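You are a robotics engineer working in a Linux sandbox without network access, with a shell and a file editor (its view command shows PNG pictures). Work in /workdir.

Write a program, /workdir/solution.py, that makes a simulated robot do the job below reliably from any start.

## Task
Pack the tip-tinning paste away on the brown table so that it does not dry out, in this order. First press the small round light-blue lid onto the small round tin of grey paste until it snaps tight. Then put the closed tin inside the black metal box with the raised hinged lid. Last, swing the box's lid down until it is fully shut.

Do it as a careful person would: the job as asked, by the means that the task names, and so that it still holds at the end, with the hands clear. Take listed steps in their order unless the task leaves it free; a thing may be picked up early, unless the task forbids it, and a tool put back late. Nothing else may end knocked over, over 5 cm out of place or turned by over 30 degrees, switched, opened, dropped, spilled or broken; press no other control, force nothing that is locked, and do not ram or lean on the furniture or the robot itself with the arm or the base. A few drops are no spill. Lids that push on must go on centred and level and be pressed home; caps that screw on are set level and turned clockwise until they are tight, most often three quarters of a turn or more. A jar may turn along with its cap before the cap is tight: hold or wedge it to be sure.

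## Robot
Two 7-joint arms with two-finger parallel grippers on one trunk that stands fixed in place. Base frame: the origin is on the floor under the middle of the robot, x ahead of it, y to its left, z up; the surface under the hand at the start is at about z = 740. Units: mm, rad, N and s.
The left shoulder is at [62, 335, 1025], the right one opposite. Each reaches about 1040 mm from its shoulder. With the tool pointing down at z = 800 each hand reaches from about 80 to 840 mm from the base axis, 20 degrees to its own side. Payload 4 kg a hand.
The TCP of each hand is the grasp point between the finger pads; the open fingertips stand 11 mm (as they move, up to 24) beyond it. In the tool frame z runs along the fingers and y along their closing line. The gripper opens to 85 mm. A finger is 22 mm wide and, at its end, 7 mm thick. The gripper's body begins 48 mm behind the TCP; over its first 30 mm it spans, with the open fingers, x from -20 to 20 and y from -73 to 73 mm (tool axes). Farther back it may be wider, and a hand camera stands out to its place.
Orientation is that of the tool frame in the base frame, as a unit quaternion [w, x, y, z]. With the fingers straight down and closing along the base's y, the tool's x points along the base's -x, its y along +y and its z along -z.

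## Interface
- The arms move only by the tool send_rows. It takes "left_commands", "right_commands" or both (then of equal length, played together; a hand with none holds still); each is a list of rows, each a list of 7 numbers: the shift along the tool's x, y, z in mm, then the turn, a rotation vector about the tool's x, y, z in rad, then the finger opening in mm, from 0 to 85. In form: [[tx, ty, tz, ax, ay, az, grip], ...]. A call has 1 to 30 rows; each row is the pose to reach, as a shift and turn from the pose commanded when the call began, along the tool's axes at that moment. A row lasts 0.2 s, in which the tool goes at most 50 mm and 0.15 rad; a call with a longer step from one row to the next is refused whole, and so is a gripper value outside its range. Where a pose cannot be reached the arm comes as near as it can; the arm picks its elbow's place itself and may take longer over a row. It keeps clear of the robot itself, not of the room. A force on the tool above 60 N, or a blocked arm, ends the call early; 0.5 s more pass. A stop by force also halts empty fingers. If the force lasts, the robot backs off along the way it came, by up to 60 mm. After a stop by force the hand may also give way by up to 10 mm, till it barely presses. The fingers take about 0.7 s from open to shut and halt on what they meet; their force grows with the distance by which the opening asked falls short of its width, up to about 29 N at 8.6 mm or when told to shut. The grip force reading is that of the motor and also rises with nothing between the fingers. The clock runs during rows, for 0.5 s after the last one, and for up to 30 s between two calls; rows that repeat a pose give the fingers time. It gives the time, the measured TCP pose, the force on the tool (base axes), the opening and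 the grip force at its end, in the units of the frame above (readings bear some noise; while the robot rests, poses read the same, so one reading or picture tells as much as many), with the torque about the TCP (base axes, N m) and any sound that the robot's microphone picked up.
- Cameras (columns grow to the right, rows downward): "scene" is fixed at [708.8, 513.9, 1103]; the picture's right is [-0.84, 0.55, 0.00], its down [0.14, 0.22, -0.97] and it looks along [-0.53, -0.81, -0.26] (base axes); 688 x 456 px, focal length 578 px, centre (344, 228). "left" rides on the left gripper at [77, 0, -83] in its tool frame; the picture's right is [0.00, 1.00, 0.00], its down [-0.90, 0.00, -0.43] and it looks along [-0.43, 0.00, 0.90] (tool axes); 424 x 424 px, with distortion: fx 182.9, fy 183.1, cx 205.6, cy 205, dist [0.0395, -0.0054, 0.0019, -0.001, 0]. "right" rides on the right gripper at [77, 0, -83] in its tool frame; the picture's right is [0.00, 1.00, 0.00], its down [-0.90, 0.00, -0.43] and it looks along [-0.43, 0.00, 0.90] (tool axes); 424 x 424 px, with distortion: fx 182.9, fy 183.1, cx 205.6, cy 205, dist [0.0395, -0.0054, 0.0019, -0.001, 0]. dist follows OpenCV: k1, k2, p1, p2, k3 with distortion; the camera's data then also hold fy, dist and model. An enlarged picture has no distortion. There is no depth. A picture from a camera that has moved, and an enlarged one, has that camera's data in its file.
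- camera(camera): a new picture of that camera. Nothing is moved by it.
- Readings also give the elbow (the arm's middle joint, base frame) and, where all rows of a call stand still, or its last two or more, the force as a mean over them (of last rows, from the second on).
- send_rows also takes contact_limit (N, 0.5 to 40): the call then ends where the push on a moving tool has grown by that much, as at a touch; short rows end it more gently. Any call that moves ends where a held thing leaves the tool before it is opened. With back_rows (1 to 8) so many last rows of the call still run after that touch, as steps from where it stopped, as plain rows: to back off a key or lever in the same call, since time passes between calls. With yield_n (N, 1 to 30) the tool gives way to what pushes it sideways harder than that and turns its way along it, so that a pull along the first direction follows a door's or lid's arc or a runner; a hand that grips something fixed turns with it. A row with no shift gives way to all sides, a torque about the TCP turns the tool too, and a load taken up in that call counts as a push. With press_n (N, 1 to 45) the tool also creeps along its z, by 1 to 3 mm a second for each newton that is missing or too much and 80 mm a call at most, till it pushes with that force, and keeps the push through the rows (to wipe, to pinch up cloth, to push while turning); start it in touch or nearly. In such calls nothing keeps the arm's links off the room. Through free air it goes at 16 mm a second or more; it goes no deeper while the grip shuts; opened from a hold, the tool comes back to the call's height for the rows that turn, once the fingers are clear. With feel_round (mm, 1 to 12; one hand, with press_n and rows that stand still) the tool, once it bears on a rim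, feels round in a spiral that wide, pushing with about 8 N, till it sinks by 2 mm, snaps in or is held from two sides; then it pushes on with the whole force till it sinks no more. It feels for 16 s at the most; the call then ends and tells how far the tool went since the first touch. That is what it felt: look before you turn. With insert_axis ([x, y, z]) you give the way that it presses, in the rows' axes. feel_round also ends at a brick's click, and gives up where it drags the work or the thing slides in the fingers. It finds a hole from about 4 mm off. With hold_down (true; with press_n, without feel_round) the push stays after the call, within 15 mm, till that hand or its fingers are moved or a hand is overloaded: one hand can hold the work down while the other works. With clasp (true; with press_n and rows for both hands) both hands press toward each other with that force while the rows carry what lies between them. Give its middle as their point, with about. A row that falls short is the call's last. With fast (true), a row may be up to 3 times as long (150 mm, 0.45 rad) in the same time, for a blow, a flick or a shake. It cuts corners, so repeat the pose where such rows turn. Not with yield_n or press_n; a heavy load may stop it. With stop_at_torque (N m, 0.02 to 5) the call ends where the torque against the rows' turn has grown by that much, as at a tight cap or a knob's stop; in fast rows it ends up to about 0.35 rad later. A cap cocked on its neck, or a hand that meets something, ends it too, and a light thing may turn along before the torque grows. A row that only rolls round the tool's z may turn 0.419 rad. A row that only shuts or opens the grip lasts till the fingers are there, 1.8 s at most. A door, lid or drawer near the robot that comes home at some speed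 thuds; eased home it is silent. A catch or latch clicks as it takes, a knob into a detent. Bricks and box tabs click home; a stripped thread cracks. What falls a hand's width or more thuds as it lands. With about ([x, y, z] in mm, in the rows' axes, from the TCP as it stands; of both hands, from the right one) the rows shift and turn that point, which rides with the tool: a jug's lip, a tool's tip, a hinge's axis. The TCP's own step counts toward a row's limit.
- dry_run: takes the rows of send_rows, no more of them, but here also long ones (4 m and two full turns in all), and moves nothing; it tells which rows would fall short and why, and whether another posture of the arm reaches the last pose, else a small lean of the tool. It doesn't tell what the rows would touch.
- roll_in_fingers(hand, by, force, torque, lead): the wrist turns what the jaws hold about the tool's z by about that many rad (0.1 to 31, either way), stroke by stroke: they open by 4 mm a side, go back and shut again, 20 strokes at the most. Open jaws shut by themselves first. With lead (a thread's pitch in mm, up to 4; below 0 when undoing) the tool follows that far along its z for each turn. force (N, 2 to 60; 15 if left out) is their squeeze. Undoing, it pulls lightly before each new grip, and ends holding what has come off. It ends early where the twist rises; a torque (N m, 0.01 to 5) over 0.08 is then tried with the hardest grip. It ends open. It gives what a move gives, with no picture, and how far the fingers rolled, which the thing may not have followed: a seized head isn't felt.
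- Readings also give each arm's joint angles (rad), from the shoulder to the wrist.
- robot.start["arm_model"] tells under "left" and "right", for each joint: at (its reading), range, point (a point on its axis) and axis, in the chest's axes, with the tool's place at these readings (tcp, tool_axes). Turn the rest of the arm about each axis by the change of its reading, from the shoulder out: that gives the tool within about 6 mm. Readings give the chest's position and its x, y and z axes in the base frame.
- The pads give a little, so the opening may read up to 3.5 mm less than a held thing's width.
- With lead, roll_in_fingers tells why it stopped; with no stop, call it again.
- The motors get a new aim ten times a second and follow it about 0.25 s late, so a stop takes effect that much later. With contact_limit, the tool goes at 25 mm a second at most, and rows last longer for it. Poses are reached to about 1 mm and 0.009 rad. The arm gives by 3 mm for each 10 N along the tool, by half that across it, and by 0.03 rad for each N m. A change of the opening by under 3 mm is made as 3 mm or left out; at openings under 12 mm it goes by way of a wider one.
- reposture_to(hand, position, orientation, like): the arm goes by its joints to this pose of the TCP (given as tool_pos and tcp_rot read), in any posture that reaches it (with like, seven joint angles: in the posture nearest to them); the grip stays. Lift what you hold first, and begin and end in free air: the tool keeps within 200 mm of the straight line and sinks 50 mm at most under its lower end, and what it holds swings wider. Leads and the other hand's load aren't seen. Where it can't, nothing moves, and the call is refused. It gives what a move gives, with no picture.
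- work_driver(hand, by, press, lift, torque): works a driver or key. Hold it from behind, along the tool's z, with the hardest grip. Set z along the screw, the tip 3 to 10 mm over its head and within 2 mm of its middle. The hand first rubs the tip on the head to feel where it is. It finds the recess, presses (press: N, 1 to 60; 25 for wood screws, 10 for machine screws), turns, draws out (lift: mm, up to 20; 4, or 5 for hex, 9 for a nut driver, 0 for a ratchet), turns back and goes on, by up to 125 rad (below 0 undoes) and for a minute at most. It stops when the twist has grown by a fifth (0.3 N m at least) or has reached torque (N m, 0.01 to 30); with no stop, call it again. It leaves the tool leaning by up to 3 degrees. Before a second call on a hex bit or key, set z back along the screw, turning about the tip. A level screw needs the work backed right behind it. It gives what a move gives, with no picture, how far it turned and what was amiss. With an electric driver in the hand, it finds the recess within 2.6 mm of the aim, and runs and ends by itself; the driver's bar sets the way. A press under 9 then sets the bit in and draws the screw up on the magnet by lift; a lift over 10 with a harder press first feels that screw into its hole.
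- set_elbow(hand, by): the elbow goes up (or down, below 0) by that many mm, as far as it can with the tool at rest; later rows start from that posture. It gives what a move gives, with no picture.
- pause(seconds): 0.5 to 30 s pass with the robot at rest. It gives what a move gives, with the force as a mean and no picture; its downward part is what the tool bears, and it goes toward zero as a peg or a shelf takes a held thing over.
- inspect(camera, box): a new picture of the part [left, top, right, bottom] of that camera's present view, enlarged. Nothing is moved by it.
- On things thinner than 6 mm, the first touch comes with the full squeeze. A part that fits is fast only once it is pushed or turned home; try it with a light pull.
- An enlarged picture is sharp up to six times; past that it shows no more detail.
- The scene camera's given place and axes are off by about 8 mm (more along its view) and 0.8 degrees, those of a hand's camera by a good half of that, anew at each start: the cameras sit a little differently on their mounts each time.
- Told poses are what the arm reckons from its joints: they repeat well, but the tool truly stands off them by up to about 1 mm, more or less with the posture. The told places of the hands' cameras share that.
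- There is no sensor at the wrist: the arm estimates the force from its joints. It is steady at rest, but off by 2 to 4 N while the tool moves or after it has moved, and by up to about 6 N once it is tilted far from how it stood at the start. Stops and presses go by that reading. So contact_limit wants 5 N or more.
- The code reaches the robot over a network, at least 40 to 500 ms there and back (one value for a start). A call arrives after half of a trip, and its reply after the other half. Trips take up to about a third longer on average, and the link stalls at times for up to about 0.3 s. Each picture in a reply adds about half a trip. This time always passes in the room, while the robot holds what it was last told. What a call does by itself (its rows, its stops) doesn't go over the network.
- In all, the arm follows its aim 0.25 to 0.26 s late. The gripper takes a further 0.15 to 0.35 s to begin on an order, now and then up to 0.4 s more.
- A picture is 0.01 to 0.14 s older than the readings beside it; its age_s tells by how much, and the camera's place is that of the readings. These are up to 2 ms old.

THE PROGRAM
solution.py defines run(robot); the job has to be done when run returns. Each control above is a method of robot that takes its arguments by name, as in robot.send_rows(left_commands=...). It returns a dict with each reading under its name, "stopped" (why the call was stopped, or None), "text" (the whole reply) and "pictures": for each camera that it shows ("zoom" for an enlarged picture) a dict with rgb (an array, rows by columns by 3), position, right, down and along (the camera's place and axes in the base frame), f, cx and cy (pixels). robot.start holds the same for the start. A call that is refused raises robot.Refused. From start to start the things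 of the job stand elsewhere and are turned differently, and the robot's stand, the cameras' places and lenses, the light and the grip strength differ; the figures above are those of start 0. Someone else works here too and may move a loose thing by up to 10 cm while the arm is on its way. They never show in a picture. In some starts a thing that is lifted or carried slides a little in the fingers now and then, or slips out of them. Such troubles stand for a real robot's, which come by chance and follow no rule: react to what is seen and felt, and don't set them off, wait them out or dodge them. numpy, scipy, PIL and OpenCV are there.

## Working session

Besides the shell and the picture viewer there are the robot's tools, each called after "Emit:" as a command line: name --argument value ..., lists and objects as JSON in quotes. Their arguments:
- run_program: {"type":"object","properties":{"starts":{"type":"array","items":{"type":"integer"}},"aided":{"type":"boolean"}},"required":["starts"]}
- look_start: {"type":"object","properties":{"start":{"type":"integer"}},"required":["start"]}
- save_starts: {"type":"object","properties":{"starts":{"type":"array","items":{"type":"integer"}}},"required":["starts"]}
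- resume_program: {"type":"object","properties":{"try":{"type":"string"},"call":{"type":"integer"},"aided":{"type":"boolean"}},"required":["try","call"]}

Start 0 reads:
t: 0.0
left_tool_pos: [453.0, 78.4, 1041.6]
left_tcp_rot: [0.0, 0.001, 1.0, 0.0]
left_ft_force: [0.0, 0.0, 0.0]
left_moment: [0.0, 0.0, 0.0]
left_gripper_width: 85.2
left_grasp_force: 0.1
left_joint angles: [0.325, 0.415, -0.374, 1.377, 0.15, 1.375, 2.445]
left_elbow: [221.1, 281.9, 1411.1]
right_tool_pos: [448.0, -308.8, 1104.7]
right_tcp_rot: [0.001, 0.0, 1.0, 0.0]
right_ft_force: [0.0, 0.0, 0.0]
right_moment: [0.0, 0.0, 0.0]
right_gripper_width: 85.2
right_grasp_force: 0.1
right_joint angles: [-0.831, 0.545, -1.503, 1.445, 0.546, 1.642, 2.525]
right_elbow: [195.0, -495.0, 1388.0]
chest position: [0.1, -0.1, 1024.7]
chest axes: [[1.0, -0.0002, 0.0], [0.0002, 1.0, 0.0], [0.0, 0.0, 1.0]]
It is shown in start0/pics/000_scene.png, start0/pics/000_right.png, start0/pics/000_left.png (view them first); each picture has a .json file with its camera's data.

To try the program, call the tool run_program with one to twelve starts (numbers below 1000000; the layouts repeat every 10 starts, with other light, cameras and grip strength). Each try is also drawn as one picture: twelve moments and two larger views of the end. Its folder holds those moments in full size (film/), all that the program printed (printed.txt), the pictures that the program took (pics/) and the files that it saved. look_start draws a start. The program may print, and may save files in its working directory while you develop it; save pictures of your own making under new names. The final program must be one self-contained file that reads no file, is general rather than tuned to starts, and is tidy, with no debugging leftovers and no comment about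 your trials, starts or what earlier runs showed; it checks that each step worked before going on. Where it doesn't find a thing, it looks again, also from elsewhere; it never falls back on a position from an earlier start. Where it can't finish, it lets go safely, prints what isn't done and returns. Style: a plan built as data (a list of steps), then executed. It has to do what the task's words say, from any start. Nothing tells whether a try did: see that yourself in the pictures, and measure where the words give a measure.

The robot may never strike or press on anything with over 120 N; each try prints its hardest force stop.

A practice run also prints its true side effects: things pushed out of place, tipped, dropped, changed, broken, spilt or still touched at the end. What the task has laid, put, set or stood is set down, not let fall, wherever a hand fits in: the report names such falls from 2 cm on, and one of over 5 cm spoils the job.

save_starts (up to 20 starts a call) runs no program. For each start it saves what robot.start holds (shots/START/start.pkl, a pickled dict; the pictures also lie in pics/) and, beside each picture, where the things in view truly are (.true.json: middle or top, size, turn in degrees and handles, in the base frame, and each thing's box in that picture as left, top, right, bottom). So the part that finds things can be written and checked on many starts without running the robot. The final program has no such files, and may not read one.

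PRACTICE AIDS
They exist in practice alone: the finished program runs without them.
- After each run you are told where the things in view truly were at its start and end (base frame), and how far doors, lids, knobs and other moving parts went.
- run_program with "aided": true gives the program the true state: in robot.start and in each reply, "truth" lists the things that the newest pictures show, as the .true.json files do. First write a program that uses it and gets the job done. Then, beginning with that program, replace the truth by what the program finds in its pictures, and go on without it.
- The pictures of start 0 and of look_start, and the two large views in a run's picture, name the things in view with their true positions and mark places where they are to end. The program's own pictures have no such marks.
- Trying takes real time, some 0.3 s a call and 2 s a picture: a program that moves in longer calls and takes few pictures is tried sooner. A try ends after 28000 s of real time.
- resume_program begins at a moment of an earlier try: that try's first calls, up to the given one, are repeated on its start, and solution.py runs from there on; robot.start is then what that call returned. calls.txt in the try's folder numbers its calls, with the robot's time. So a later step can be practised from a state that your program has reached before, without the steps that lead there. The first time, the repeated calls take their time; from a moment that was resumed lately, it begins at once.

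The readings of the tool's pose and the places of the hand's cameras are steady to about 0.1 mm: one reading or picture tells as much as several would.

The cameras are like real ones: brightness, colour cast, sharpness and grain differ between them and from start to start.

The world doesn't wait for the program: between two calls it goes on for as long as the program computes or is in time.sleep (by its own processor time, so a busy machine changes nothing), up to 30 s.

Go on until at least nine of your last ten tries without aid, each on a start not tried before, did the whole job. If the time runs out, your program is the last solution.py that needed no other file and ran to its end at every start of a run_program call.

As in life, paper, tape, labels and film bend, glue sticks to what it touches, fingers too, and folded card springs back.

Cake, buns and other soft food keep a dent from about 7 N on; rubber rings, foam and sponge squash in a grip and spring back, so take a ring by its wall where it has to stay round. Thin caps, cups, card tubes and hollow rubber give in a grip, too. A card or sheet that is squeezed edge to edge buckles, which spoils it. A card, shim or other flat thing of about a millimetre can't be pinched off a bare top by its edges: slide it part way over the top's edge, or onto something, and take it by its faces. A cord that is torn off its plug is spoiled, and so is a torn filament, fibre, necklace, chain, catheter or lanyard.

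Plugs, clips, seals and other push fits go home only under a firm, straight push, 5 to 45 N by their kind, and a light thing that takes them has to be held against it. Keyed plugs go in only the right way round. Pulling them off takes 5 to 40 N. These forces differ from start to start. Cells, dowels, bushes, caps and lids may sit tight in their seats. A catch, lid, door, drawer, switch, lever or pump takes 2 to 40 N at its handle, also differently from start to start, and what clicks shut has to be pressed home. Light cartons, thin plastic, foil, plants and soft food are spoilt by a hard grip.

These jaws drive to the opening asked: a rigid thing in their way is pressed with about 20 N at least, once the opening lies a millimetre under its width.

```bash
cd /workdir; ls -laR . | head -50; cat start0/pics/*.json
```

```text
.:
total 16
drwxr-xr-x  4 agent agent 4096 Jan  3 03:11 .
drwxr-xr-x 22 root  root  4096 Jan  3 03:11 ..
drwxr-xr-x  2 agent agent 4096 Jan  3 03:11 pics
drwxr-xr-x  3 agent agent 4096 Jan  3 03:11 start0

./pics:
total 8
drwxr-xr-x 2 agent agent 4096 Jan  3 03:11 .
drwxr-xr-x 4 agent agent 4096 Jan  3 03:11 ..

./start0:
total 12
drwxr-xr-x 3 agent agent 4096 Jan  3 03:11 .
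drwxr-xr-x 4 agent agent 4096 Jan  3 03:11 ..
drwxr-xr-x 2 agent agent 4096 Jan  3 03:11 pics

./start0/pics:
total 844
drwxr-xr-x 2 agent agent   4096 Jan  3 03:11 .
drwxr-xr-x 3 agent agent   4096 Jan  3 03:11 ..
-rw-r--r-- 1 agent agent    271 Jan  1  1970 000_left.json
-rw-r--r-- 1 agent agent 230641 Jan  1  1970 000_left.png
-rw-r--r-- 1 agent agent    274 Jan  1  1970 000_right.json
-rw-r--r-- 1 agent agent 235777 Jan  1  1970 000_right.png
-rw-r--r-- 1 agent agent    193 Jan  1  1970 000_scene.json
-rw-r--r-- 1 agent agent 369488 Jan  1  1970 000_scene.png
{"position": [376.8, 79.8, 1124.0], "right": [0.002, 1.0, -0.0009], "down": [0.9029, -0.0014, 0.4298], "along": [0.4298, -0.0016, -0.9029], "f": 182.9, "cx": 205.6, "cy": 205.0, "fy": 183.1, "dist": [0.0395, -0.0054, 0.0019, -0.001, 0], "model": "radial", "age_s": 0.023}{"position": [371.1, -307.8, 1186.6], "right": [0.0009, 1.0, -0.0001], "down": [0.9023, -0.0007, 0.4311], "along": [0.4311, -0.0005, -0.9023], "f": 182.9, "cx": 205.6, "cy": 205.0, "fy": 183.1, "dist": [0.0395, -0.0054, 0.0019, -0.001, 0], "model": "radial", "age_s": 0.038}{"position": [708.8, 513.9, 1103.0], "right": [-0.836, 0.5487, 0.0], "down": [0.1418, 0.216, -0.966], "along": [-0.5301, -0.8076, -0.2584], "f": 578.5, "cx": 344.0, "cy": 228.0, "age_s": 0.085}
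```

View /workdir/start0/pics/000_scene.png

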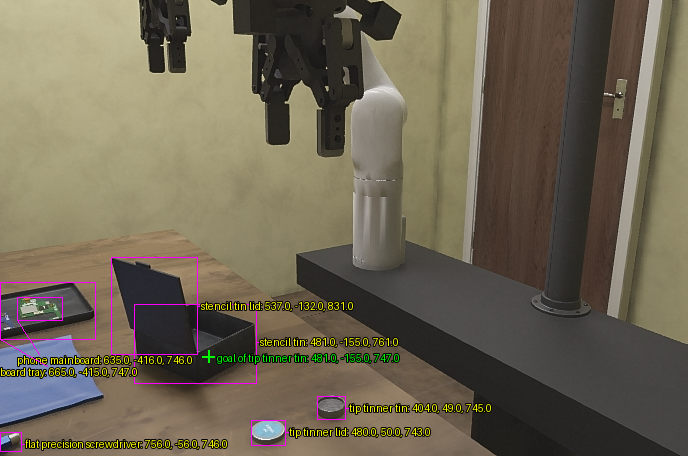

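View /workdir/start0/pics/000_right.png

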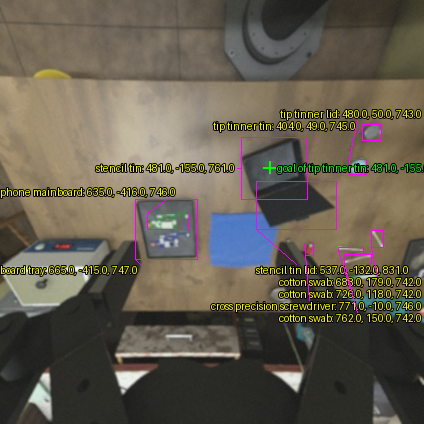

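View /workdir/start0/pics/000_left.png

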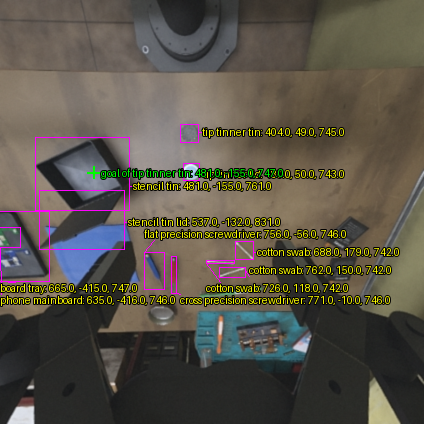

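Emit:
save_starts --starts '[0,1,2,3,4,5,6,7,8,9,10,11,12,13,14,15,16,17,18,19]'

```text
shots/0: start.pkl, pics/000_scene.true.json, pics/000_right.true.json, pics/000_left.true.json
shots/1: start.pkl, pics/000_scene.true.json, pics/000_right.true.json, pics/000_left.true.json
shots/2: start.pkl, pics/000_scene.true.json, pics/000_right.true.json, pics/000_left.true.json
shots/3: start.pkl, pics/000_scene.true.json, pics/000_right.true.json, pics/000_left.true.json
shots/4: start.pkl, pics/000_scene.true.json, pics/000_right.true.json, pics/000_left.true.json
shots/5: start.pkl, pics/000_scene.true.json, pics/000_right.true.json, pics/000_left.true.json
shots/6: start.pkl, pics/000_scene.true.json, pics/000_right.true.json, pics/000_left.true.json
shots/7: start.pkl, pics/000_scene.true.json, pics/000_right.true.json, pics/000_left.true.json
shots/8: start.pkl, pics/000_scene.true.json, pics/000_right.true.json, pics/000_left.true.json
shots/9: start.pkl, pics/000_scene.true.json, pics/000_right.true.json, pics/000_left.true.json
shots/10: start.pkl, pics/000_scene.true.json, pics/000_right.true.json, pics/000_left.true.json
shots/11: start.pkl, pics/000_scene.true.json, pics/000_right.true.json, pics/000_left.true.json
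shots/12: start.pkl, pics/000_scene.true.json, pics/000_right.true.json, pics/000_left.true.json
shots/13: start.pkl, pics/000_scene.true.json, pics/000_right.true.json, pics/000_left.true.json
shots/14: start.pkl, pics/000_scene.true.json, pics/000_right.true.json, pics/000_left.true.json
shots/15: start.pkl, pics/000_scene.true.json, pics/000_right.true.json, pics/000_left.true.json
shots/16: start.pkl, pics/000_scene.true.json, pics/000_right.true.json, pics/000_left.true.json
shots/17: start.pkl, pics/000_scene.true.json, pics/000_right.true.json, pics/000_left.true.json
shots/18: start.pkl, pics/000_scene.true.json, pics/000_right.true.json, pics/000_left.true.json
shots/19: start.pkl, pics/000_scene.true.json, pics/000_right.true.json, pics/000_left.true.json
```

```bash
cd /workdir; ls -R shots/0; cat shots/0/pics/000_left.true.json; echo; python3 -c "
import pickle,numpy as np
d=pickle.load(open('shots/0/start.pkl','rb'))
for k,v in d.items():
    if k=='pictures':
        for c,p in v.items():
            print(c,{a:(b if a!='rgb' else (type(b),np.shape(b))) for a,b in p.items()})
    else: print(k,':',v)
"; nproc; free -g; python3 -c "import cv2,scipy,numpy,sys;print(cv2.__version__,scipy.__version__,numpy.__version__,sys.version)"; pip list 2>/dev/null
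```

```text
shots/0:
pics
start.pkl

shots/0/pics:
000_left.json
000_left.png
000_left.true.json
000_right.json
000_right.png
000_right.true.json
000_scene.json
000_scene.png
000_scene.true.json
{"time_s": 0.0, "things": [{"name": "tip tinner tin", "centre": [404.0, 49.0, 745.0], "size": [31.0, 31.0, 10.0], "yaw": -148.0, "tilt": 0, "foot_top_z": [740.0, 749.0], "box": [180, 124, 198, 142]}, {"name": "stencil tin", "centre": [481.0, -155.0, 761.0], "size": [120.0, 100.0, 42.0], "yaw": -68.0, "tilt": 0, "foot_top_z": [740.0, 781.0], "box": [35, 137, 129, 210]}, {"name": "stencil tin lid", "centre": [537.0, -132.0, 831.0], "handles": [[545.0, -129.0, 883.0]], "moves": "turns", "axis": [-0.38, 0.93, 0.0], "pivot": [527.0, -136.0, 782.0], "now": 100.0, "shut_open": [0.0, 110.0], "box": [39, 190, 124, 249]}, {"name": "tip tinner lid", "centre": [480.0, 50.0, 743.0], "size": [36.0, 35.0, 6.0], "yaw": -90.0, "tilt": 0, "foot_top_z": [740.0, 746.0], "box": [183, 163, 199, 180]}, {"name": "cotton swab", "centre": [688.0, 179.0, 742.0], "size": [74.0, 4.0, 4.0], "yaw": -138.0, "tilt": 15, "foot_top_z": [739.0, 745.0], "box": [235, 241, 253, 259]}, {"name": "cotton swab", "centre": [726.0, 118.0, 742.0], "size": [74.0, 4.0, 4.0], "yaw": -96.0, "tilt": 15, "foot_top_z": [739.0, 745.0], "box": [206, 260, 234, 263]}, {"name": "phone mainboard", "centre": [635.0, -416.0, 746.0], "size": [118.0, 50.0, 3.0], "yaw": -89.0, "tilt": 0, "foot_top_z": [744.0, 747.0], "box": [-17, 227, 20, 247]}, {"name": "cross precision screwdriver", "centre": [771.0, -10.0, 746.0], "size": [131.0, 14.0, 12.0], "yaw": -6.0, "tilt": 0, "foot_top_z": [740.0, 752.0], "box": [171, 256, 176, 293]}, {"name": "flat precision screwdriver", "centre": [756.0, -56.0, 746.0], "size": [131.0, 14.0, 12.0], "yaw": 14.0, "tilt":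 0, "foot_top_z": [740.0, 752.0], "box": [144, 252, 164, 289]}, {"name": "board tray", "centre": [665.0, -415.0, 747.0], "size": [150.0, 190.0, 14.0], "yaw": -88.0, "tilt": 0, "foot_top_z": [740.0, 754.0], "box": [-18, 211, 49, 281]}, {"name": "cotton swab", "centre": [762.0, 150.0, 742.0], "size": [74.0, 4.0, 4.0], "yaw": -66.0, "tilt": 15, "foot_top_z": [739.0, 745.0], "box": [219, 267, 245, 277]}]}
stopped : None
text : t: 0.0
left_tool_pos: [453.0, 78.4, 1041.6]
left_tcp_rot: [0.0, 0.001, 1.0, 0.0]
left_ft_force: [0.0, 0.0, 0.0]
left_moment: [0.0, 0.0, 0.0]
left_gripper_width: 85.2
left_grasp_force: 0.1
left_joint angles: [0.325, 0.415, -0.374, 1.377, 0.15, 1.375, 2.445]
left_elbow: [221.1, 281.9, 1411.1]
right_tool_pos: [448.0, -308.8, 1104.7]
right_tcp_rot: [0.001, 0.0, 1.0, 0.0]
right_ft_force: [0.0, 0.0, 0.0]
right_moment: [0.0, 0.0, 0.0]
right_gripper_width: 85.2
right_grasp_force: 0.1
right_joint angles: [-0.831, 0.545, -1.503, 1.445, 0.546, 1.642, 2.525]
right_elbow: [195.0, -495.0, 1388.0]
chest position: [0.1, -0.1, 1024.7]
chest axes: [[1.0, -0.0002, 0.0], [0.0002, 1.0, 0.0], [0.0, 0.0, 1.0]]
t : 0.0
left_tool_pos : [453.0, 78.4, 1041.6]
left_tcp_rot : [0.0, 0.001, 1.0, 0.0]
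left_ft_force : [0.0, 0.0, 0.0]
left_moment : [0.0, 0.0, 0.0]
left_gripper_width : 85.2
left_grasp_force : 0.1
left_joint angles : [0.325, 0.415, -0.374, 1.377, 0.15, 1.375, 2.445]
left_elbow : [221.1, 281.9, 1411.1]
right_tool_pos : [448.0, -308.8, 1104.7]
right_tcp_rot : [0.001, 0.0, 1.0, 0.0]
right_ft_force : [0.0, 0.0, 0.0]
right_moment : [0.0, 0.0, 0.0]
right_gripper_width : 85.2
right_grasp_force : 0.1
right_joint angles : [-0.831, 0.545, -1.503, 1.445, 0.546, 1.642, 2.525]
right_elbow : [195.0, -495.0, 1388.0]
chest position : [0.1, -0.1, 1024.7]
chest axes : [[1.0, -0.0002, 0.0], [0.0002, 1.0, 0.0], [0.0, 0.0, 1.0]]
scene {'position': array([ 708.8,  513.9, 1103. ]), 'right': array([-0.836 ,  0.5487,  0.    ]), 'down': array([ 0.1418,  0.216 , -0.966 ]), 'along': array([-0.5301, -0.8076, -0.2584]), 'f': 578.5, 'cx': 344.0, 'cy': 228.0, 'age_s': 0.085, 'rgb': (<class 'numpy.ndarray'>, (456, 688, 3))}
right {'position': array([ 371.1, -307.8, 1186.6]), 'right': array([ 9.e-04,  1.e+00, -1.e-04]), 'down': array([ 9.023e-01, -7.000e-04,  4.311e-01]), 'along': array([ 4.311e-01, -5.000e-04, -9.023e-01]), 'f': 182.9, 'cx': 205.6, 'cy': 205.0, 'fy': 183.1, 'dist': array([ 0.0395, -0.0054,  0.0019, -0.001 ,  0.    ]), 'model': 'radial', 'age_s': 0.038, 'rgb': (<class 'numpy.ndarray'>, (424, 424, 3))}
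left {'position': array([ 376.8,   79.8, 1124. ]), 'right': array([ 2.e-03,  1.e+00, -9.e-04]), 'down': array([ 0.9029, -0.0014,  0.4298]), 'along': array([ 0.4298, -0.0016, -0.9029]), 'f': 182.9, 'cx': 205.6, 'cy': 205.0, 'fy': 183.1, 'dist': array([ 0.0395, -0.0054,  0.0019, -0.001 ,  0.    ]), 'model': 'radial', 'age_s': 0.023, 'rgb': (<class 'numpy.ndarray'>, (424, 424, 3))}
arm_model : {'left': {'at': [0.32446, 0.41486, -0.37315, 1.37794, 0.1501, 1.37567, 2.44468], 'range': [[-3.05433, 3.05433], [-2.19911, 2.19911], [-3.05433, 3.05433], [0.03491, 2.53073], [-3.05433, 3.05433], [-2.04204, 2.04204], [-3.05433, 3.05433]], 'point': [[60.0, 330.0, -128.4], [61.7, 335.1, 0.0], [144.1, 314.1, 192.5], [220.6, 282.1, 386.0], [373.4, 145.8, 346.7], [452.9, 78.8, 326.3], [452.9, 78.6, 158.8]], 'axis': [[0.0, 0.0, -1.0], [0.3188, 0.9478, 0.0], [0.3821, -0.1285, 0.9152], [0.6131, 0.7762, -0.147], [0.7519, -0.6304, -0.1929], [0.6425, 0.7663, -0.0003], [0.0006, -0.0008, -1.0]], 'slides': [False, False, False, False, False, False, False], 'tcp': [453.0, 78.4, 16.8], 'tool_axes': [[-1.0, 0.0009, -0.0006], [0.0009, 1.0, -0.0008], [0.0006, -0.0008, -1.0]]}, 'right': {'at': [-0.83043, 0.54524, -1.50273, 1.44426, 0.54664, 1.64218, 2.52532], 'range': [[-3.05433, 3.05433], [-2.19911, 2.19911], [-3.05433, 3.05433], [0.03491, 2.53073], [-3.05433, 3.05433], [-2.04204, 2.04204], [-3.05433, 3.05433]], 'point': [[60.0, -330.0, -128.4], [56.0, -333.6, 0.0], [124.9, -418.5, 179.9], [195.2, -494.7, 363.1], [361.4, -370.2, 381.5], [447.5, -308.9, 389.3], [447.7, -308.8, 221.8]], 'axis': [[0.0, 0.0, 1.0], [0.7382, 0.6746, 0.0], [-0.3499, 0.3828, -0.855], [-0.5252, 0.6756, 0.5174], [-0.8137, -0.5768, -0.0729], [-0.5782, 0.8159, -0.0012], [-0.0019, 0.0001, 1.0]], 'slides': [False, False, False, False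, False, False, False], 'tcp': [448.0, -308.8, 79.8], 'tool_axes': [[-1.0, -0.0004, -0.0019], [-0.0004, 1.0, -0.0001], [0.0019, -0.0001, -1.0]]}}
2
               total        used        free      shared  buff/cache   available
Mem:               3           0           3           0           0           3
Swap:              0           0           0
4.12.0 1.16.1 2.3.5 3.13.15 (main, Aug  5 2026, 12:25:43) [GCC 15.3.0]
```

```bash
cd /workdir; cat > tab.py <<'E'
import json,pickle,glob,sys,numpy as np
for s in range(20):
    d=pickle.load(open(f'shots/{s}/start.pkl','rb'))
    T={}
    seen={}
    for c in ['scene','left','right']:
        for t in json.load(open(f'shots/{s}/pics/000_{c}.true.json'))['things']:
            T[t['name']+str(t['centre'])]=t
            seen.setdefault(t['name'],[]).append(c[0])
    print('==',s,'L',d['left_tool_pos'],d['left_tcp_rot'],'R',d['right_tool_pos'],d['right_tcp_rot'],'chest',d['chest position'],'scene',d['pictures']['scene']['position'],d['pictures']['scene']['rgb'].shape,d['pictures']['left']['f'])
    for k,t in T.items():
        if 'tin' in t['name']:
            print('   ',{a:b for a,b in t.items() if a!='box'},seen[t['name']])
    print('    others',[(t['name'],t['centre'][:2]) for t in T.values() if 'tin' not in t['name']])
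E
python3 tab.py
```

```text
== 0 L [453.0, 78.4, 1041.6] [0.0, 0.001, 1.0, 0.0] R [448.0, -308.8, 1104.7] [0.001, 0.0, 1.0, 0.0] chest [0.1, -0.1, 1024.7] scene [ 708.8  513.9 1103. ] (456, 688, 3) 182.9
    {'name': 'tip tinner tin', 'centre': [404.0, 49.0, 745.0], 'size': [31.0, 31.0, 10.0], 'yaw': -148.0, 'tilt': 0, 'foot_top_z': [740.0, 749.0]} ['s', 'l', 'r']
    {'name': 'stencil tin', 'centre': [481.0, -155.0, 761.0], 'size': [120.0, 100.0, 42.0], 'yaw': -68.0, 'tilt': 0, 'foot_top_z': [740.0, 781.0]} ['s', 'l', 'r']
    {'name': 'stencil tin lid', 'centre': [537.0, -132.0, 831.0], 'handles': [[545.0, -129.0, 883.0]], 'moves': 'turns', 'axis': [-0.38, 0.93, 0.0], 'pivot': [527.0, -136.0, 782.0], 'now': 100.0, 'shut_open': [0.0, 110.0]} ['s', 'l', 'r']
    {'name': 'tip tinner lid', 'centre': [480.0, 50.0, 743.0], 'size': [36.0, 35.0, 6.0], 'yaw': -90.0, 'tilt': 0, 'foot_top_z': [740.0, 746.0]} ['s', 'l', 'r']
    others [('cotton swab', [688.0, 179.0]), ('cotton swab', [726.0, 118.0]), ('phone mainboard', [635.0, -416.0]), ('cross precision screwdriver', [771.0, -10.0]), ('flat precision screwdriver', [756.0, -56.0]), ('board tray', [665.0, -415.0]), ('cotton swab', [762.0, 150.0])]
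== 1 L [420.6, 185.4, 1097.4] [0.0, 0.001, 1.0, 0.0] R [475.5, -264.3, 1019.6] [0.001, 0.001, 1.0, 0.001] chest [0.1, -0.0, 1024.8] scene [ 794.1  504.7 1113.1] (456, 688, 3) 182.9
    {'name': 'tip tinner tin', 'centre': [413.0, -179.0, 745.0], 'size': [31.0, 31.0, 10.0], 'yaw': 61.0, 'tilt': 0, 'foot_top_z': [740.0, 749.0]} ['s', 'l', 'r']
    {'name': 'stencil tin', 'centre': [460.0, -21.0, 761.0], 'size': [120.0, 100.0, 42.0], 'yaw': -132.0, 'tilt': 0, 'foot_top_z': [740.0, 781.0]} ['s', 'l', 'r']
    {'name': 'stencil tin lid', 'centre': [505.0, -61.0, 831.0], 'handles': [[512.0, -67.0, 883.0]], 'moves': 'turns', 'axis': [0.67, 0.75, 0.0], 'pivot': [497.0, -54.0, 782.0], 'now': 100.0, 'shut_open': [0.0, 110.0]} ['s', 'l', 'r']
    {'name': 'tip tinner lid', 'centre': [480.0, 100.0, 743.0], 'size': [36.0, 35.0, 6.0], 'yaw': -90.0, 'tilt': 0, 'foot_top_z': [740.0, 746.0]} ['s', 'l', 'r']
    others [('phone mainboard', [635.0, -366.0]), ('board tray', [665.0, -365.0]), ('phone mainboard', [700.0, -364.0]), ('microfibre cloth', [703.0, -152.0]), ('cotton swab', [688.0, 229.0])]
== 2 L [375.3, -28.6, 1052.0] [0.0, 0.0, 1.0, 0.0] R [461.3, -401.7, 1099.4] [0.0, 0.0, 1.0, 0.0] chest [-0.1, 0.2, 1024.9] scene [1021.6 -332.7 1228. ] (456, 688, 3) 182.9
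    {'name': 'tip tinner tin', 'centre': [341.0, 73.0, 745.0], 'size': [31.0, 31.0, 10.0], 'yaw': -79.0, 'tilt': 0, 'foot_top_z': [740.0, 749.0]} ['s', 'l', 'r']
    {'name': 'stencil tin', 'centre': [373.0, -258.0, 761.0], 'size': [120.0, 100.0, 42.0], 'yaw': 138.0, 'tilt': 0, 'foot_top_z': [740.0, 781.0]} ['s', 'l', 'r']
    {'name': 'stencil tin lid', 'centre': [332.0, -303.0, 831.0], 'handles': [[326.0, -310.0, 883.0]], 'moves': 'turns', 'axis': [0.74, -0.67, 0.0], 'pivot': [339.0, -295.0, 782.0], 'now': 100.0, 'shut_open': [0.0, 110.0]} ['s', 'l', 'r']
    {'name': 'tip tinner lid', 'centre': [480.0, 100.0, 743.0], 'size': [36.0, 35.0, 6.0], 'yaw': -90.0, 'tilt': 0, 'foot_top_z': [740.0, 746.0]} ['s', 'l', 'r']
    others [('phone mainboard', [635.0, -366.0]), ('board tray', [665.0, -365.0]), ('phone mainboard', [700.0, -364.0])]
== 3 L [472.6, 267.8, 1043.8] [0.001, 0.001, 1.0, 0.0] R [450.2, -92.6, 1060.5] [0.0, 0.0, 1.0, 0.0] chest [-0.1, -0.1, 1024.8] scene [1007.1  360.  1163.4] (456, 688, 3) 182.9
    {'name': 'tip tinner tin', 'centre': [413.0, 98.0, 745.0], 'size': [31.0, 31.0, 10.0], 'yaw': -115.0, 'tilt': 0, 'foot_top_z': [740.0, 749.0]} ['s', 'l', 'r']
    {'name': 'stencil tin', 'centre': [513.0, 25.0, 761.0], 'size': [120.0, 100.0, 42.0], 'yaw': -172.0, 'tilt': 0, 'foot_top_z': [740.0, 781.0]} ['s', 'l', 'r']
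    {'name': 'stencil tin lid', 'centre': [521.0, -35.0, 831.0], 'handles': [[522.0, -44.0, 883.0]], 'moves': 'turns', 'axis': [0.99, 0.13, 0.0], 'pivot': [520.0, -25.0, 782.0], 'now': 100.0, 'shut_open': [0.0, 110.0]} ['s', 'l', 'r']
    {'name': 'tip tinner lid', 'centre': [480.0, 150.0, 743.0], 'size': [36.0, 35.0, 6.0], 'yaw': -90.0, 'tilt': 0, 'foot_top_z': [740.0, 746.0]} ['s', 'l', 'r']
    others [('cotton swab', [688.0, 280.0]), ('cotton swab', [726.0, 218.0]), ('microfibre cloth', [703.0, -102.0]), ('cotton swab', [761.0, 250.0]), ('higher capacity phone battery', [638.0, 520.0]), ('phone mainboard', [635.0, -316.0]), ('mobile phone', [760.0, 420.0]), ('cross precision screwdriver', [771.0, 90.0]), ('board tray', [665.0, -315.0]), ('flat precision screwdriver', [756.0, 44.0])]
== 4 L [375.2, 21.6, 1121.0] [0.0, 0.0, 1.0, -0.001] R [399.0, -432.9, 1100.7] [0.001, 0.001, 1.0, 0.0] chest [0.1, -0.2, 1024.9] scene [1099.1  241.8 1222.1] (456, 688, 3) 182.9
    {'name': 'tip tinner tin', 'centre': [527.0, 0.0, 745.0], 'size': [31.0, 31.0, 10.0], 'yaw': -115.0, 'tilt': 0, 'foot_top_z': [740.0, 749.0]} ['s', 'l', 'r']
    {'name': 'stencil tin', 'centre': [512.0, -300.0, 761.0], 'size': [120.0, 100.0, 42.0], 'yaw': -138.0, 'tilt': 0, 'foot_top_z': [740.0, 781.0]} ['s', 'l', 'r']
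    {'name': 'stencil tin lid', 'centre': [553.0, -345.0, 831.0], 'handles': [[559.0, -352.0, 883.0]], 'moves': 'turns', 'axis': [0.74, 0.67, 0.0], 'pivot': [546.0, -337.0, 782.0], 'now': 100.0, 'shut_open': [0.0, 110.0]} ['s', 'l', 'r']
    {'name': 'tip tinner lid', 'centre': [530.0, 150.0, 743.0], 'size': [36.0, 35.0, 6.0], 'yaw': -90.0, 'tilt': 0, 'foot_top_z': [740.0, 746.0]} ['s', 'l', 'r']
    others []
== 5 L [376.9, 7.3, 1048.6] [0.001, -0.001, 1.0, 0.0] R [470.3, -474.6, 1080.7] [0.0, 0.0, 1.0, 0.0] chest [-0.0, 0.2, 1024.8] scene [1101.8 -299.5 1143.4] (456, 688, 3) 182.9
    {'name': 'tip tinner tin', 'centre': [483.0, -93.0, 745.0], 'size': [31.0, 31.0, 10.0], 'yaw': 175.0, 'tilt': 0, 'foot_top_z': [740.0, 749.0]} ['s', 'l', 'r']
    {'name': 'stencil tin', 'centre': [393.0, -284.0, 761.0], 'size': [120.0, 100.0, 42.0], 'yaw': 154.0, 'tilt': 0, 'foot_top_z': [740.0, 781.0]} ['s', 'l', 'r']
    {'name': 'stencil tin lid', 'centre': [367.0, -338.0, 831.0], 'handles': [[362.0, -347.0, 883.0]], 'moves': 'turns', 'axis': [0.9, -0.44, 0.0], 'pivot': [371.0, -329.0, 782.0], 'now': 100.0, 'shut_open': [0.0, 110.0]} ['s', 'l', 'r']
    {'name': 'tip tinner lid', 'centre': [480.0, 50.0, 743.0], 'size': [36.0, 35.0, 6.0], 'yaw': -90.0, 'tilt': 0, 'foot_top_z': [740.0, 746.0]} ['s', 'l', 'r']
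    others [('phone mainboard', [635.0, -416.0]), ('board tray', [665.0, -415.0]), ('phone mainboard', [700.0, -414.0]), ('cleaner lid', [759.0, -690.0])]
== 6 L [376.0, -8.5, 1024.3] [0.0, 0.0, 1.0, 0.0] R [419.6, -498.9, 1068.0] [0.0, 0.0, 1.0, -0.001] chest [-0.1, -0.3, 1024.8] scene [1018.    79.4 1211.5] (456, 688, 3) 182.9
    {'name': 'tip tinner tin', 'centre': [335.0, -66.0, 745.0], 'size': [31.0, 31.0, 10.0], 'yaw': -53.0, 'tilt': 0, 'foot_top_z': [740.0, 749.0]} ['s', 'l', 'r']
    {'name': 'stencil tin', 'centre': [379.0, -241.0, 761.0], 'size': [120.0, 100.0, 42.0], 'yaw': -125.0, 'tilt': 0, 'foot_top_z': [740.0, 781.0]} ['s', 'l', 'r']
    {'name': 'stencil tin lid', 'centre': [428.0, -276.0, 831.0], 'handles': [[436.0, -281.0, 883.0]], 'moves': 'turns', 'axis': [0.58, 0.82, 0.0], 'pivot': [420.0, -270.0, 782.0], 'now': 100.0, 'shut_open': [0.0, 110.0]} ['s', 'l', 'r']
    {'name': 'tip tinner lid', 'centre': [480.0, 50.0, 743.0], 'size': [36.0, 35.0, 6.0], 'yaw': -90.0, 'tilt': 0, 'foot_top_z': [740.0, 746.0]} ['s', 'l', 'r']
    others [('phone mainboard', [635.0, -416.0]), ('board tray', [665.0, -415.0]), ('phone mainboard', [700.0, -414.0]), ('cleaner lid', [759.0, -690.0])]
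== 7 L [375.6, 22.4, 1017.9] [0.0, 0.0, 1.0, 0.0] R [447.5, -451.4, 1059.0] [0.001, 0.0, 1.0, 0.0] chest [-0.1, 0.0, 1024.8] scene [1124.5 -195.6 1220.3] (456, 688, 3) 182.9
    {'name': 'tip tinner tin', 'centre': [437.0, -51.0, 745.0], 'size': [31.0, 31.0, 10.0], 'yaw': 144.0, 'tilt': 0, 'foot_top_z': [740.0, 749.0]} ['s', 'l', 'r']
    {'name': 'stencil tin', 'centre': [517.0, -276.0, 761.0], 'size': [120.0, 100.0, 42.0], 'yaw': 177.0, 'tilt': 0, 'foot_top_z': [740.0, 781.0]} ['s', 'l', 'r']
    {'name': 'stencil tin lid', 'centre': [514.0, -336.0, 831.0], 'handles': [[514.0, -346.0, 883.0]], 'moves': 'turns', 'axis': [1.0, -0.05, 0.0], 'pivot': [515.0, -326.0, 782.0], 'now': 100.0, 'shut_open': [0.0, 110.0]} ['s', 'l', 'r']
    {'name': 'tip tinner lid', 'centre': [530.0, 100.0, 743.0], 'size': [36.0, 35.0, 6.0], 'yaw': -90.0, 'tilt': 0, 'foot_top_z': [740.0, 746.0]} ['s', 'l', 'r']
    others [('phone mainboard', [685.0, -366.0]), ('board tray', [715.0, -365.0]), ('phone mainboard', [750.0, -364.0])]
== 8 L [458.4, 292.2, 1058.1] [0.0, 0.0, 1.0, 0.001] R [449.7, -95.5, 1038.5] [0.0, 0.001, 1.0, 0.0] chest [0.1, -0.0, 1024.7] scene [1115.8  431.2 1129.5] (456, 688, 3) 182.9
    {'name': 'tip tinner tin', 'centre': [442.0, 232.0, 745.0], 'size': [31.0, 31.0, 10.0], 'yaw': 106.0, 'tilt': 0, 'foot_top_z': [740.0, 749.0]} ['s', 'l', 'r']
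    {'name': 'stencil tin', 'centre': [637.0, 62.0, 761.0], 'size': [120.0, 100.0, 42.0], 'yaw': 132.0, 'tilt': 0, 'foot_top_z': [740.0, 781.0]} ['s', 'l', 'r']
    {'name': 'stencil tin lid', 'centre': [592.0, 22.0, 831.0], 'handles': [[585.0, 15.0, 883.0]], 'moves': 'turns', 'axis': [0.67, -0.75, 0.0], 'pivot': [600.0, 29.0, 782.0], 'now': 100.0, 'shut_open': [0.0, 110.0]} ['s', 'l', 'r']
    {'name': 'tip tinner lid', 'centre': [530.0, 100.0, 743.0], 'size': [36.0, 35.0, 6.0], 'yaw': -90.0, 'tilt': 0, 'foot_top_z': [740.0, 746.0]} ['s', 'l', 'r']
    others [('cotton swab', [738.0, 229.0]), ('microfibre cloth', [753.0, -152.0]), ('higher capacity phone battery', [688.0, 470.0])]
== 9 L [375.2, -33.8, 1108.0] [0.001, -0.001, 1.0, 0.0] R [479.1, -530.5, 1019.1] [0.0, 0.0, 1.0, 0.0] chest [0.1, 0.0, 1024.8] scene [1037.9  204.7 1083.9] (456, 688, 3) 182.9
    {'name': 'tip tinner tin', 'centre': [302.0, -200.0, 745.0], 'size': [31.0, 31.0, 10.0], 'yaw': 169.0, 'tilt': 0, 'foot_top_z': [740.0, 749.0]} ['s', 'l', 'r']
    {'name': 'stencil tin', 'centre': [420.0, -299.0, 761.0], 'size': [120.0, 100.0, 42.0], 'yaw': -120.0, 'tilt': 0, 'foot_top_z': [740.0, 781.0]} ['s', 'l', 'r']
    {'name': 'stencil tin lid', 'centre': [472.0, -329.0, 831.0], 'handles': [[480.0, -334.0, 883.0]], 'moves': 'turns', 'axis': [0.5, 0.86, 0.0], 'pivot': [463.0, -324.0, 782.0], 'now': 100.0, 'shut_open': [0.0, 110.0]} ['s', 'l', 'r']
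    {'name': 'tip tinner lid', 'centre': [430.0, 50.0, 743.0], 'size': [36.0, 35.0, 6.0], 'yaw': -90.0, 'tilt': 0, 'foot_top_z': [740.0, 746.0]} ['s', 'l', 'r']
    others [('phone mainboard', [585.0, -416.0]), ('cleaner lid', [709.0, -690.0]), ('board tray', [615.0, -415.0]), ('phone mainboard', [650.0, -414.0]), ('ultrasonic cleaner', [710.0, -690.0]), ('cleaner start button', [643.0, -751.0])]
== 10 L [533.8, 102.1, 1014.8] [-0.001, 0.001, 1.0, 0.001] R [479.5, -439.8, 1027.0] [0.0, 0.0, 1.0, -0.001] chest [0.0, -0.0, 1024.8] scene [1007.7 -504.1 1198.9] (456, 688, 3) 182.9
    {'name': 'tip tinner tin', 'centre': [404.0, 49.0, 745.0], 'size': [31.0, 31.0, 10.0], 'yaw': -148.0, 'tilt': 0, 'foot_top_z': [740.0, 749.0]} ['s', 'l', 'r']
    {'name': 'stencil tin', 'centre': [481.0, -155.0, 761.0], 'size': [120.0, 100.0, 42.0], 'yaw': -68.0, 'tilt': 0, 'foot_top_z': [740.0, 781.0]} ['s', 'l', 'r']
    {'name': 'stencil tin lid', 'centre': [537.0, -132.0, 831.0], 'handles': [[545.0, -129.0, 883.0]], 'moves': 'turns', 'axis': [-0.38, 0.93, 0.0], 'pivot': [527.0, -136.0, 782.0], 'now': 100.0, 'shut_open': [0.0, 110.0]} ['s', 'l', 'r']
    {'name': 'tip tinner lid', 'centre': [480.0, 50.0, 743.0], 'size': [36.0, 35.0, 6.0], 'yaw': -90.0, 'tilt': 0, 'foot_top_z': [740.0, 746.0]} ['s', 'l', 'r']
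    others [('phone mainboard', [635.0, -416.0]), ('cotton swab', [688.0, 179.0]), ('cotton swab', [726.0, 118.0]), ('board tray', [665.0, -415.0]), ('cotton swab', [762.0, 150.0]), ('phone mainboard', [700.0, -414.0]), ('cross precision screwdriver', [771.0, -10.0]), ('flat precision screwdriver', [756.0, -56.0]), ('toothbrush', [830.0, 150.0]), ('cleaner lid', [759.0, -690.0]), ('mobile phone', [760.0, 320.0]), ('higher capacity phone battery', [638.0, 420.0])]
== 11 L [434.6, 150.7, 1084.6] [0.0, 0.0, 1.0, 0.0] R [505.8, -197.7, 1016.0] [0.0, 0.0, 1.0, 0.0] chest [-0.1, 0.0, 1025.0] scene [1005.9  194.3 1107.8] (456, 688, 3) 182.9
    {'name': 'tip tinner tin', 'centre': [413.0, -179.0, 745.0], 'size': [31.0, 31.0, 10.0], 'yaw': 61.0, 'tilt': 0, 'foot_top_z': [740.0, 749.0]} ['s', 'l', 'r']
    {'name': 'stencil tin', 'centre': [460.0, -21.0, 761.0], 'size': [120.0, 100.0, 42.0], 'yaw': -132.0, 'tilt': 0, 'foot_top_z': [740.0, 781.0]} ['s', 'l', 'r']
    {'name': 'stencil tin lid', 'centre': [505.0, -61.0, 831.0], 'handles': [[512.0, -67.0, 883.0]], 'moves': 'turns', 'axis': [0.67, 0.75, 0.0], 'pivot': [497.0, -54.0, 782.0], 'now': 100.0, 'shut_open': [0.0, 110.0]} ['s', 'l', 'r']
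    {'name': 'tip tinner lid', 'centre': [480.0, 100.0, 743.0], 'size': [36.0, 35.0, 6.0], 'yaw': -90.0, 'tilt': 0, 'foot_top_z': [740.0, 746.0]} ['s', 'l', 'r']
    others [('microfibre cloth', [703.0, -152.0]), ('phone mainboard', [635.0, -366.0]), ('board tray', [665.0, -365.0]), ('phone mainboard', [700.0, -364.0]), ('flat precision screwdriver', [756.0, -6.0]), ('cotton swab', [688.0, 230.0]), ('cross precision screwdriver', [771.0, 40.0]), ('cotton swab', [726.0, 168.0])]
== 12 L [542.6, -32.2, 1089.2] [0.0, 0.0, 1.0, 0.001] R [419.8, -441.0, 1073.4] [0.0, 0.0, 1.0, 0.0] chest [0.1, 0.1, 1025.0] scene [1091.9   46.  1082.9] (456, 688, 3) 182.9
    {'name': 'tip tinner tin', 'centre': [341.0, 73.0, 745.0], 'size': [31.0, 31.0, 10.0], 'yaw': -79.0, 'tilt': 0, 'foot_top_z': [740.0, 749.0]} ['s', 'l', 'r']
    {'name': 'stencil tin', 'centre': [373.0, -258.0, 761.0], 'size': [120.0, 100.0, 42.0], 'yaw': 138.0, 'tilt': 0, 'foot_top_z': [740.0, 781.0]} ['s', 'l', 'r']
    {'name': 'stencil tin lid', 'centre': [332.0, -303.0, 831.0], 'handles': [[326.0, -310.0, 883.0]], 'moves': 'turns', 'axis': [0.74, -0.67, 0.0], 'pivot': [339.0, -295.0, 782.0], 'now': 100.0, 'shut_open': [0.0, 110.0]} ['s', 'l', 'r']
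    {'name': 'tip tinner lid', 'centre': [480.0, 100.0, 743.0], 'size': [36.0, 35.0, 6.0], 'yaw': -90.0, 'tilt': 0, 'foot_top_z': [740.0, 746.0]} ['s', 'l', 'r']
    others [('flat precision screwdriver', [756.0, -6.0]), ('phone mainboard', [635.0, -366.0]), ('microfibre cloth', [703.0, -152.0]), ('cross precision screwdriver', [771.0, 40.0]), ('board tray', [665.0, -365.0]), ('phone mainboard', [700.0, -364.0]), ('cotton swab', [726.0, 168.0]), ('cleaner lid', [759.0, -640.0])]
== 13 L [391.6, 239.7, 1122.4] [0.0, 0.0, 1.0, 0.0] R [503.1, -205.4, 1044.0] [-0.001, 0.0, 1.0, 0.0] chest [0.0, 0.0, 1024.9] scene [ 997.3  268.4 1216.5] (456, 688, 3) 182.9
    {'name': 'tip tinner tin', 'centre': [413.0, 98.0, 745.0], 'size': [31.0, 31.0, 10.0], 'yaw': -115.0, 'tilt': 0, 'foot_top_z': [740.0, 749.0]} ['s', 'l', 'r']
    {'name': 'stencil tin', 'centre': [513.0, 25.0, 761.0], 'size': [120.0, 100.0, 42.0], 'yaw': -172.0, 'tilt': 0, 'foot_top_z': [740.0, 781.0]} ['s', 'l', 'r']
    {'name': 'stencil tin lid', 'centre': [521.0, -35.0, 831.0], 'handles': [[522.0, -44.0, 883.0]], 'moves': 'turns', 'axis': [0.99, 0.13, 0.0], 'pivot': [520.0, -25.0, 782.0], 'now': 100.0, 'shut_open': [0.0, 110.0]} ['s', 'l', 'r']
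    {'name': 'tip tinner lid', 'centre': [480.0, 150.0, 743.0], 'size': [36.0, 35.0, 6.0], 'yaw': -90.0, 'tilt': 0, 'foot_top_z': [740.0, 746.0]} ['s', 'l', 'r']
    others [('phone mainboard', [635.0, -316.0]), ('board tray', [665.0, -315.0]), ('microfibre cloth', [703.0, -102.0]), ('phone mainboard', [700.0, -314.0])]
== 14 L [497.7, 513.2, 1015.6] [-0.001, 0.001, 1.0, 0.0] R [496.0, -446.5, 1061.5] [0.001, 0.001, 1.0, -0.001] chest [0.0, 0.0, 1024.8] scene [1145.5  514.3 1291.6] (456, 688, 3) 182.9
    {'name': 'tip tinner tin', 'centre': [527.0, 0.0, 745.0], 'size': [31.0, 31.0, 10.0], 'yaw': -115.0, 'tilt': 0, 'foot_top_z': [740.0, 749.0]} ['s', 'l', 'r']
    {'name': 'stencil tin', 'centre': [512.0, -300.0, 761.0], 'size': [120.0, 100.0, 42.0], 'yaw': -138.0, 'tilt': 0, 'foot_top_z': [740.0, 781.0]} ['s', 'l', 'r']
    {'name': 'stencil tin lid', 'centre': [553.0, -345.0, 831.0], 'handles': [[559.0, -352.0, 883.0]], 'moves': 'turns', 'axis': [0.74, 0.67, 0.0], 'pivot': [546.0, -337.0, 782.0], 'now': 100.0, 'shut_open': [0.0, 110.0]} ['s', 'l', 'r']
    others [('higher capacity phone battery', [688.0, 520.0]), ('phone mainboard', [685.0, -316.0]), ('cleaner lid', [809.0, -590.0]), ('board tray', [715.0, -315.0]), ('lower capacity phone battery', [800.0, 540.0]), ('flask carton', [859.0, 714.0]), ('mobile phone', [810.0, 420.0]), ('phone mainboard', [750.0, -314.0]), ('cotton swab', [738.0, 279.0]), ('ultrasonic cleaner', [810.0, -590.0])]
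== 15 L [376.0, 0.1, 1104.2] [0.0, 0.001, 1.0, 0.0] R [443.1, -478.3, 1046.7] [0.0, 0.0, 1.0, 0.0] chest [0.0, 0.1, 1024.8] scene [ 914.8  313.1 1198.2] (456, 688, 3) 182.9
    {'name': 'tip tinner tin', 'centre': [483.0, -93.0, 745.0], 'size': [31.0, 31.0, 10.0], 'yaw': 175.0, 'tilt': 0, 'foot_top_z': [740.0, 749.0]} ['s', 'l', 'r']
    {'name': 'stencil tin', 'centre': [393.0, -284.0, 761.0], 'size': [120.0, 100.0, 42.0], 'yaw': 154.0, 'tilt': 0, 'foot_top_z': [740.0, 781.0]} ['s', 'l', 'r']
    {'name': 'stencil tin lid', 'centre': [366.0, -338.0, 831.0], 'handles': [[362.0, -347.0, 883.0]], 'moves': 'turns', 'axis': [0.9, -0.44, 0.0], 'pivot': [371.0, -329.0, 782.0], 'now': 100.0, 'shut_open': [0.0, 110.0]} ['s', 'l', 'r']
    {'name': 'tip tinner lid', 'centre': [480.0, 50.0, 743.0], 'size': [36.0, 35.0, 6.0], 'yaw': -90.0, 'tilt': 0, 'foot_top_z': [740.0, 746.0]} ['s', 'l', 'r']
    others [('phone mainboard', [635.0, -416.0]), ('board tray', [665.0, -415.0]), ('phone mainboard', [700.0, -414.0]), ('cleaner lid', [759.0, -690.0])]
== 16 L [375.4, 24.3, 1023.7] [0.0, 0.0, 1.0, 0.001] R [513.0, -551.2, 1033.8] [0.001, 0.001, 1.0, 0.001] chest [-0.0, -0.1, 1024.8] scene [1092.7   56.5 1181.8] (456, 688, 3) 182.9
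    {'name': 'tip tinner tin', 'centre': [335.0, -66.0, 745.0], 'size': [31.0, 31.0, 10.0], 'yaw': -53.0, 'tilt': 0, 'foot_top_z': [740.0, 749.0]} ['s', 'l', 'r']
    {'name': 'stencil tin', 'centre': [379.0, -241.0, 761.0], 'size': [120.0, 100.0, 42.0], 'yaw': -125.0, 'tilt': 0, 'foot_top_z': [740.0, 781.0]} ['s', 'l', 'r']
    {'name': 'stencil tin lid', 'centre': [428.0, -276.0, 831.0], 'handles': [[436.0, -281.0, 883.0]], 'moves': 'turns', 'axis': [0.58, 0.82, 0.0], 'pivot': [420.0, -270.0, 782.0], 'now': 100.0, 'shut_open': [0.0, 110.0]} ['s', 'l', 'r']
    {'name': 'tip tinner lid', 'centre': [480.0, 50.0, 743.0], 'size': [36.0, 35.0, 6.0], 'yaw': -90.0, 'tilt': 0, 'foot_top_z': [740.0, 746.0]} ['s', 'l', 'r']
    others [('cleaner lid', [759.0, -690.0]), ('phone mainboard', [635.0, -416.0]), ('board tray', [665.0, -415.0]), ('phone mainboard', [700.0, -414.0]), ('cleaner start button', [692.0, -751.0]), ('ultrasonic cleaner', [760.0, -690.0])]
== 17 L [539.4, 68.4, 1121.9] [0.001, 0.0, 1.0, 0.0] R [472.5, -366.1, 1090.8] [0.001, 0.003, 1.0, 0.002] chest [0.0, 0.1, 1025.0] scene [ 762.   578.9 1129.7] (456, 688, 3) 182.9
    {'name': 'tip tinner tin', 'centre': [437.0, -51.0, 745.0], 'size': [31.0, 31.0, 10.0], 'yaw': 144.0, 'tilt': 0, 'foot_top_z': [740.0, 749.0]} ['s', 'l', 'r']
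    {'name': 'stencil tin', 'centre': [517.0, -276.0, 761.0], 'size': [120.0, 100.0, 42.0], 'yaw': 177.0, 'tilt': 0, 'foot_top_z': [740.0, 781.0]} ['s', 'l', 'r']
    {'name': 'stencil tin lid', 'centre': [514.0, -336.0, 831.0], 'handles': [[514.0, -346.0, 883.0]], 'moves': 'turns', 'axis': [1.0, -0.05, 0.0], 'pivot': [515.0, -326.0, 782.0], 'now': 100.0, 'shut_open': [0.0, 110.0]} ['s', 'l', 'r']
    {'name': 'tip tinner lid', 'centre': [530.0, 100.0, 743.0], 'size': [36.0, 35.0, 6.0], 'yaw': -90.0, 'tilt': 0, 'foot_top_z': [740.0, 746.0]} ['s', 'l', 'r']
    others [('phone mainboard', [685.0, -366.0]), ('board tray', [715.0, -365.0]), ('phone mainboard', [750.0, -364.0])]
== 18 L [510.0, 349.8, 1063.8] [0.0, 0.0, 1.0, 0.001] R [534.1, -95.0, 1017.6] [-0.001, -0.001, 1.0, 0.001] chest [-0.1, 0.0, 1024.9] scene [1189.    36.4 1171.4] (456, 688, 3) 182.9
    {'name': 'tip tinner tin', 'centre': [442.0, 232.0, 745.0], 'size': [31.0, 31.0, 10.0], 'yaw': 106.0, 'tilt': 0, 'foot_top_z': [740.0, 749.0]} ['s', 'l', 'r']
    {'name': 'stencil tin', 'centre': [637.0, 62.0, 761.0], 'size': [120.0, 100.0, 42.0], 'yaw': 132.0, 'tilt': 0, 'foot_top_z': [740.0, 781.0]} ['s', 'l', 'r']
    {'name': 'stencil tin lid', 'centre': [592.0, 22.0, 831.0], 'handles': [[585.0, 15.0, 883.0]], 'moves': 'turns', 'axis': [0.67, -0.75, 0.0], 'pivot': [600.0, 29.0, 782.0], 'now': 100.0, 'shut_open': [0.0, 110.0]} ['s', 'l', 'r']
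    {'name': 'tip tinner lid', 'centre': [530.0, 100.0, 743.0], 'size': [36.0, 35.0, 6.0], 'yaw': -90.0, 'tilt': 0, 'foot_top_z': [740.0, 746.0]} ['s', 'l', 'r']
    others [('microfibre cloth', [753.0, -152.0]), ('flat precision screwdriver', [806.0, -6.0]), ('higher capacity phone battery', [688.0, 470.0]), ('cross precision screwdriver', [821.0, 40.0]), ('cotton swab', [738.0, 229.0]), ('phone mainboard', [685.0, -366.0]), ('board tray', [715.0, -365.0]), ('mobile phone', [810.0, 370.0]), ('phone mainboard', [750.0, -364.0])]
== 19 L [374.1, -39.7, 1025.4] [0.0, 0.0, 1.0, 0.0] R [430.8, -476.0, 1058.8] [0.0, 0.0, 1.0, -0.001] chest [-0.0, -0.1, 1024.9] scene [1047.7  113.6 1097. ] (456, 688, 3) 182.9
    {'name': 'tip tinner tin', 'centre': [302.0, -200.0, 745.0], 'size': [31.0, 31.0, 10.0], 'yaw': 169.0, 'tilt': 0, 'foot_top_z': [740.0, 749.0]} ['s', 'l', 'r']
    {'name': 'stencil tin', 'centre': [420.0, -299.0, 761.0], 'size': [120.0, 100.0, 42.0], 'yaw': -120.0, 'tilt': 0, 'foot_top_z': [740.0, 781.0]} ['s', 'l', 'r']
    {'name': 'stencil tin lid', 'centre': [472.0, -330.0, 831.0], 'handles': [[480.0, -334.0, 883.0]], 'moves': 'turns', 'axis': [0.5, 0.86, 0.0], 'pivot': [463.0, -324.0, 782.0], 'now': 100.0, 'shut_open': [0.0, 110.0]} ['s', 'l', 'r']
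    {'name': 'tip tinner lid', 'centre': [430.0, 50.0, 743.0], 'size': [36.0, 35.0, 6.0], 'yaw': -90.0, 'tilt': 0, 'foot_top_z': [740.0, 746.0]} ['s', 'l', 'r']
    others [('phone mainboard', [585.0, -416.0]), ('board tray', [615.0, -415.0]), ('phone mainboard', [650.0, -414.0]), ('cleaner lid', [709.0, -690.0]), ('flat precision screwdriver', [706.0, -56.0]), ('microfibre cloth', [653.0, -202.0]), ('cross precision screwdriver', [721.0, -10.0]), ('cotton swab', [676.0, 118.0]), ('ultrasonic cleaner', [710.0, -690.0]), ('cleaner start button', [642.0, -751.0])]
```

```bash
cd /workdir; mkdir -p v; python3 -c "
from PIL import Image
for g in range(0,10,5):
  pass
import numpy as np
for g,ss in enumerate([[0,1,2],[3,4,5],[6,7,8],[9,10,11]]):
    rows=[]
    for s in ss:
        ims=[Image.open(f'shots/{s}/pics/000_{c}.png').convert('RGB') for c in ['scene','left','right']]
        W=sum(i.width for i in ims);H=max(i.height for i in ims)
        r=Image.new('RGB',(W,H));x=0
        for i in ims: r.paste(i,(x,0));x+=i.width
        rows.append(r)
    m=Image.new('RGB',(max(r.width for r in rows),sum(r.height for r in rows)));y=0
    for r in rows: m.paste(r,(0,y));y+=r.height
    m.save(f'v/m{g}.png')
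"
```

```text
(no output)
```

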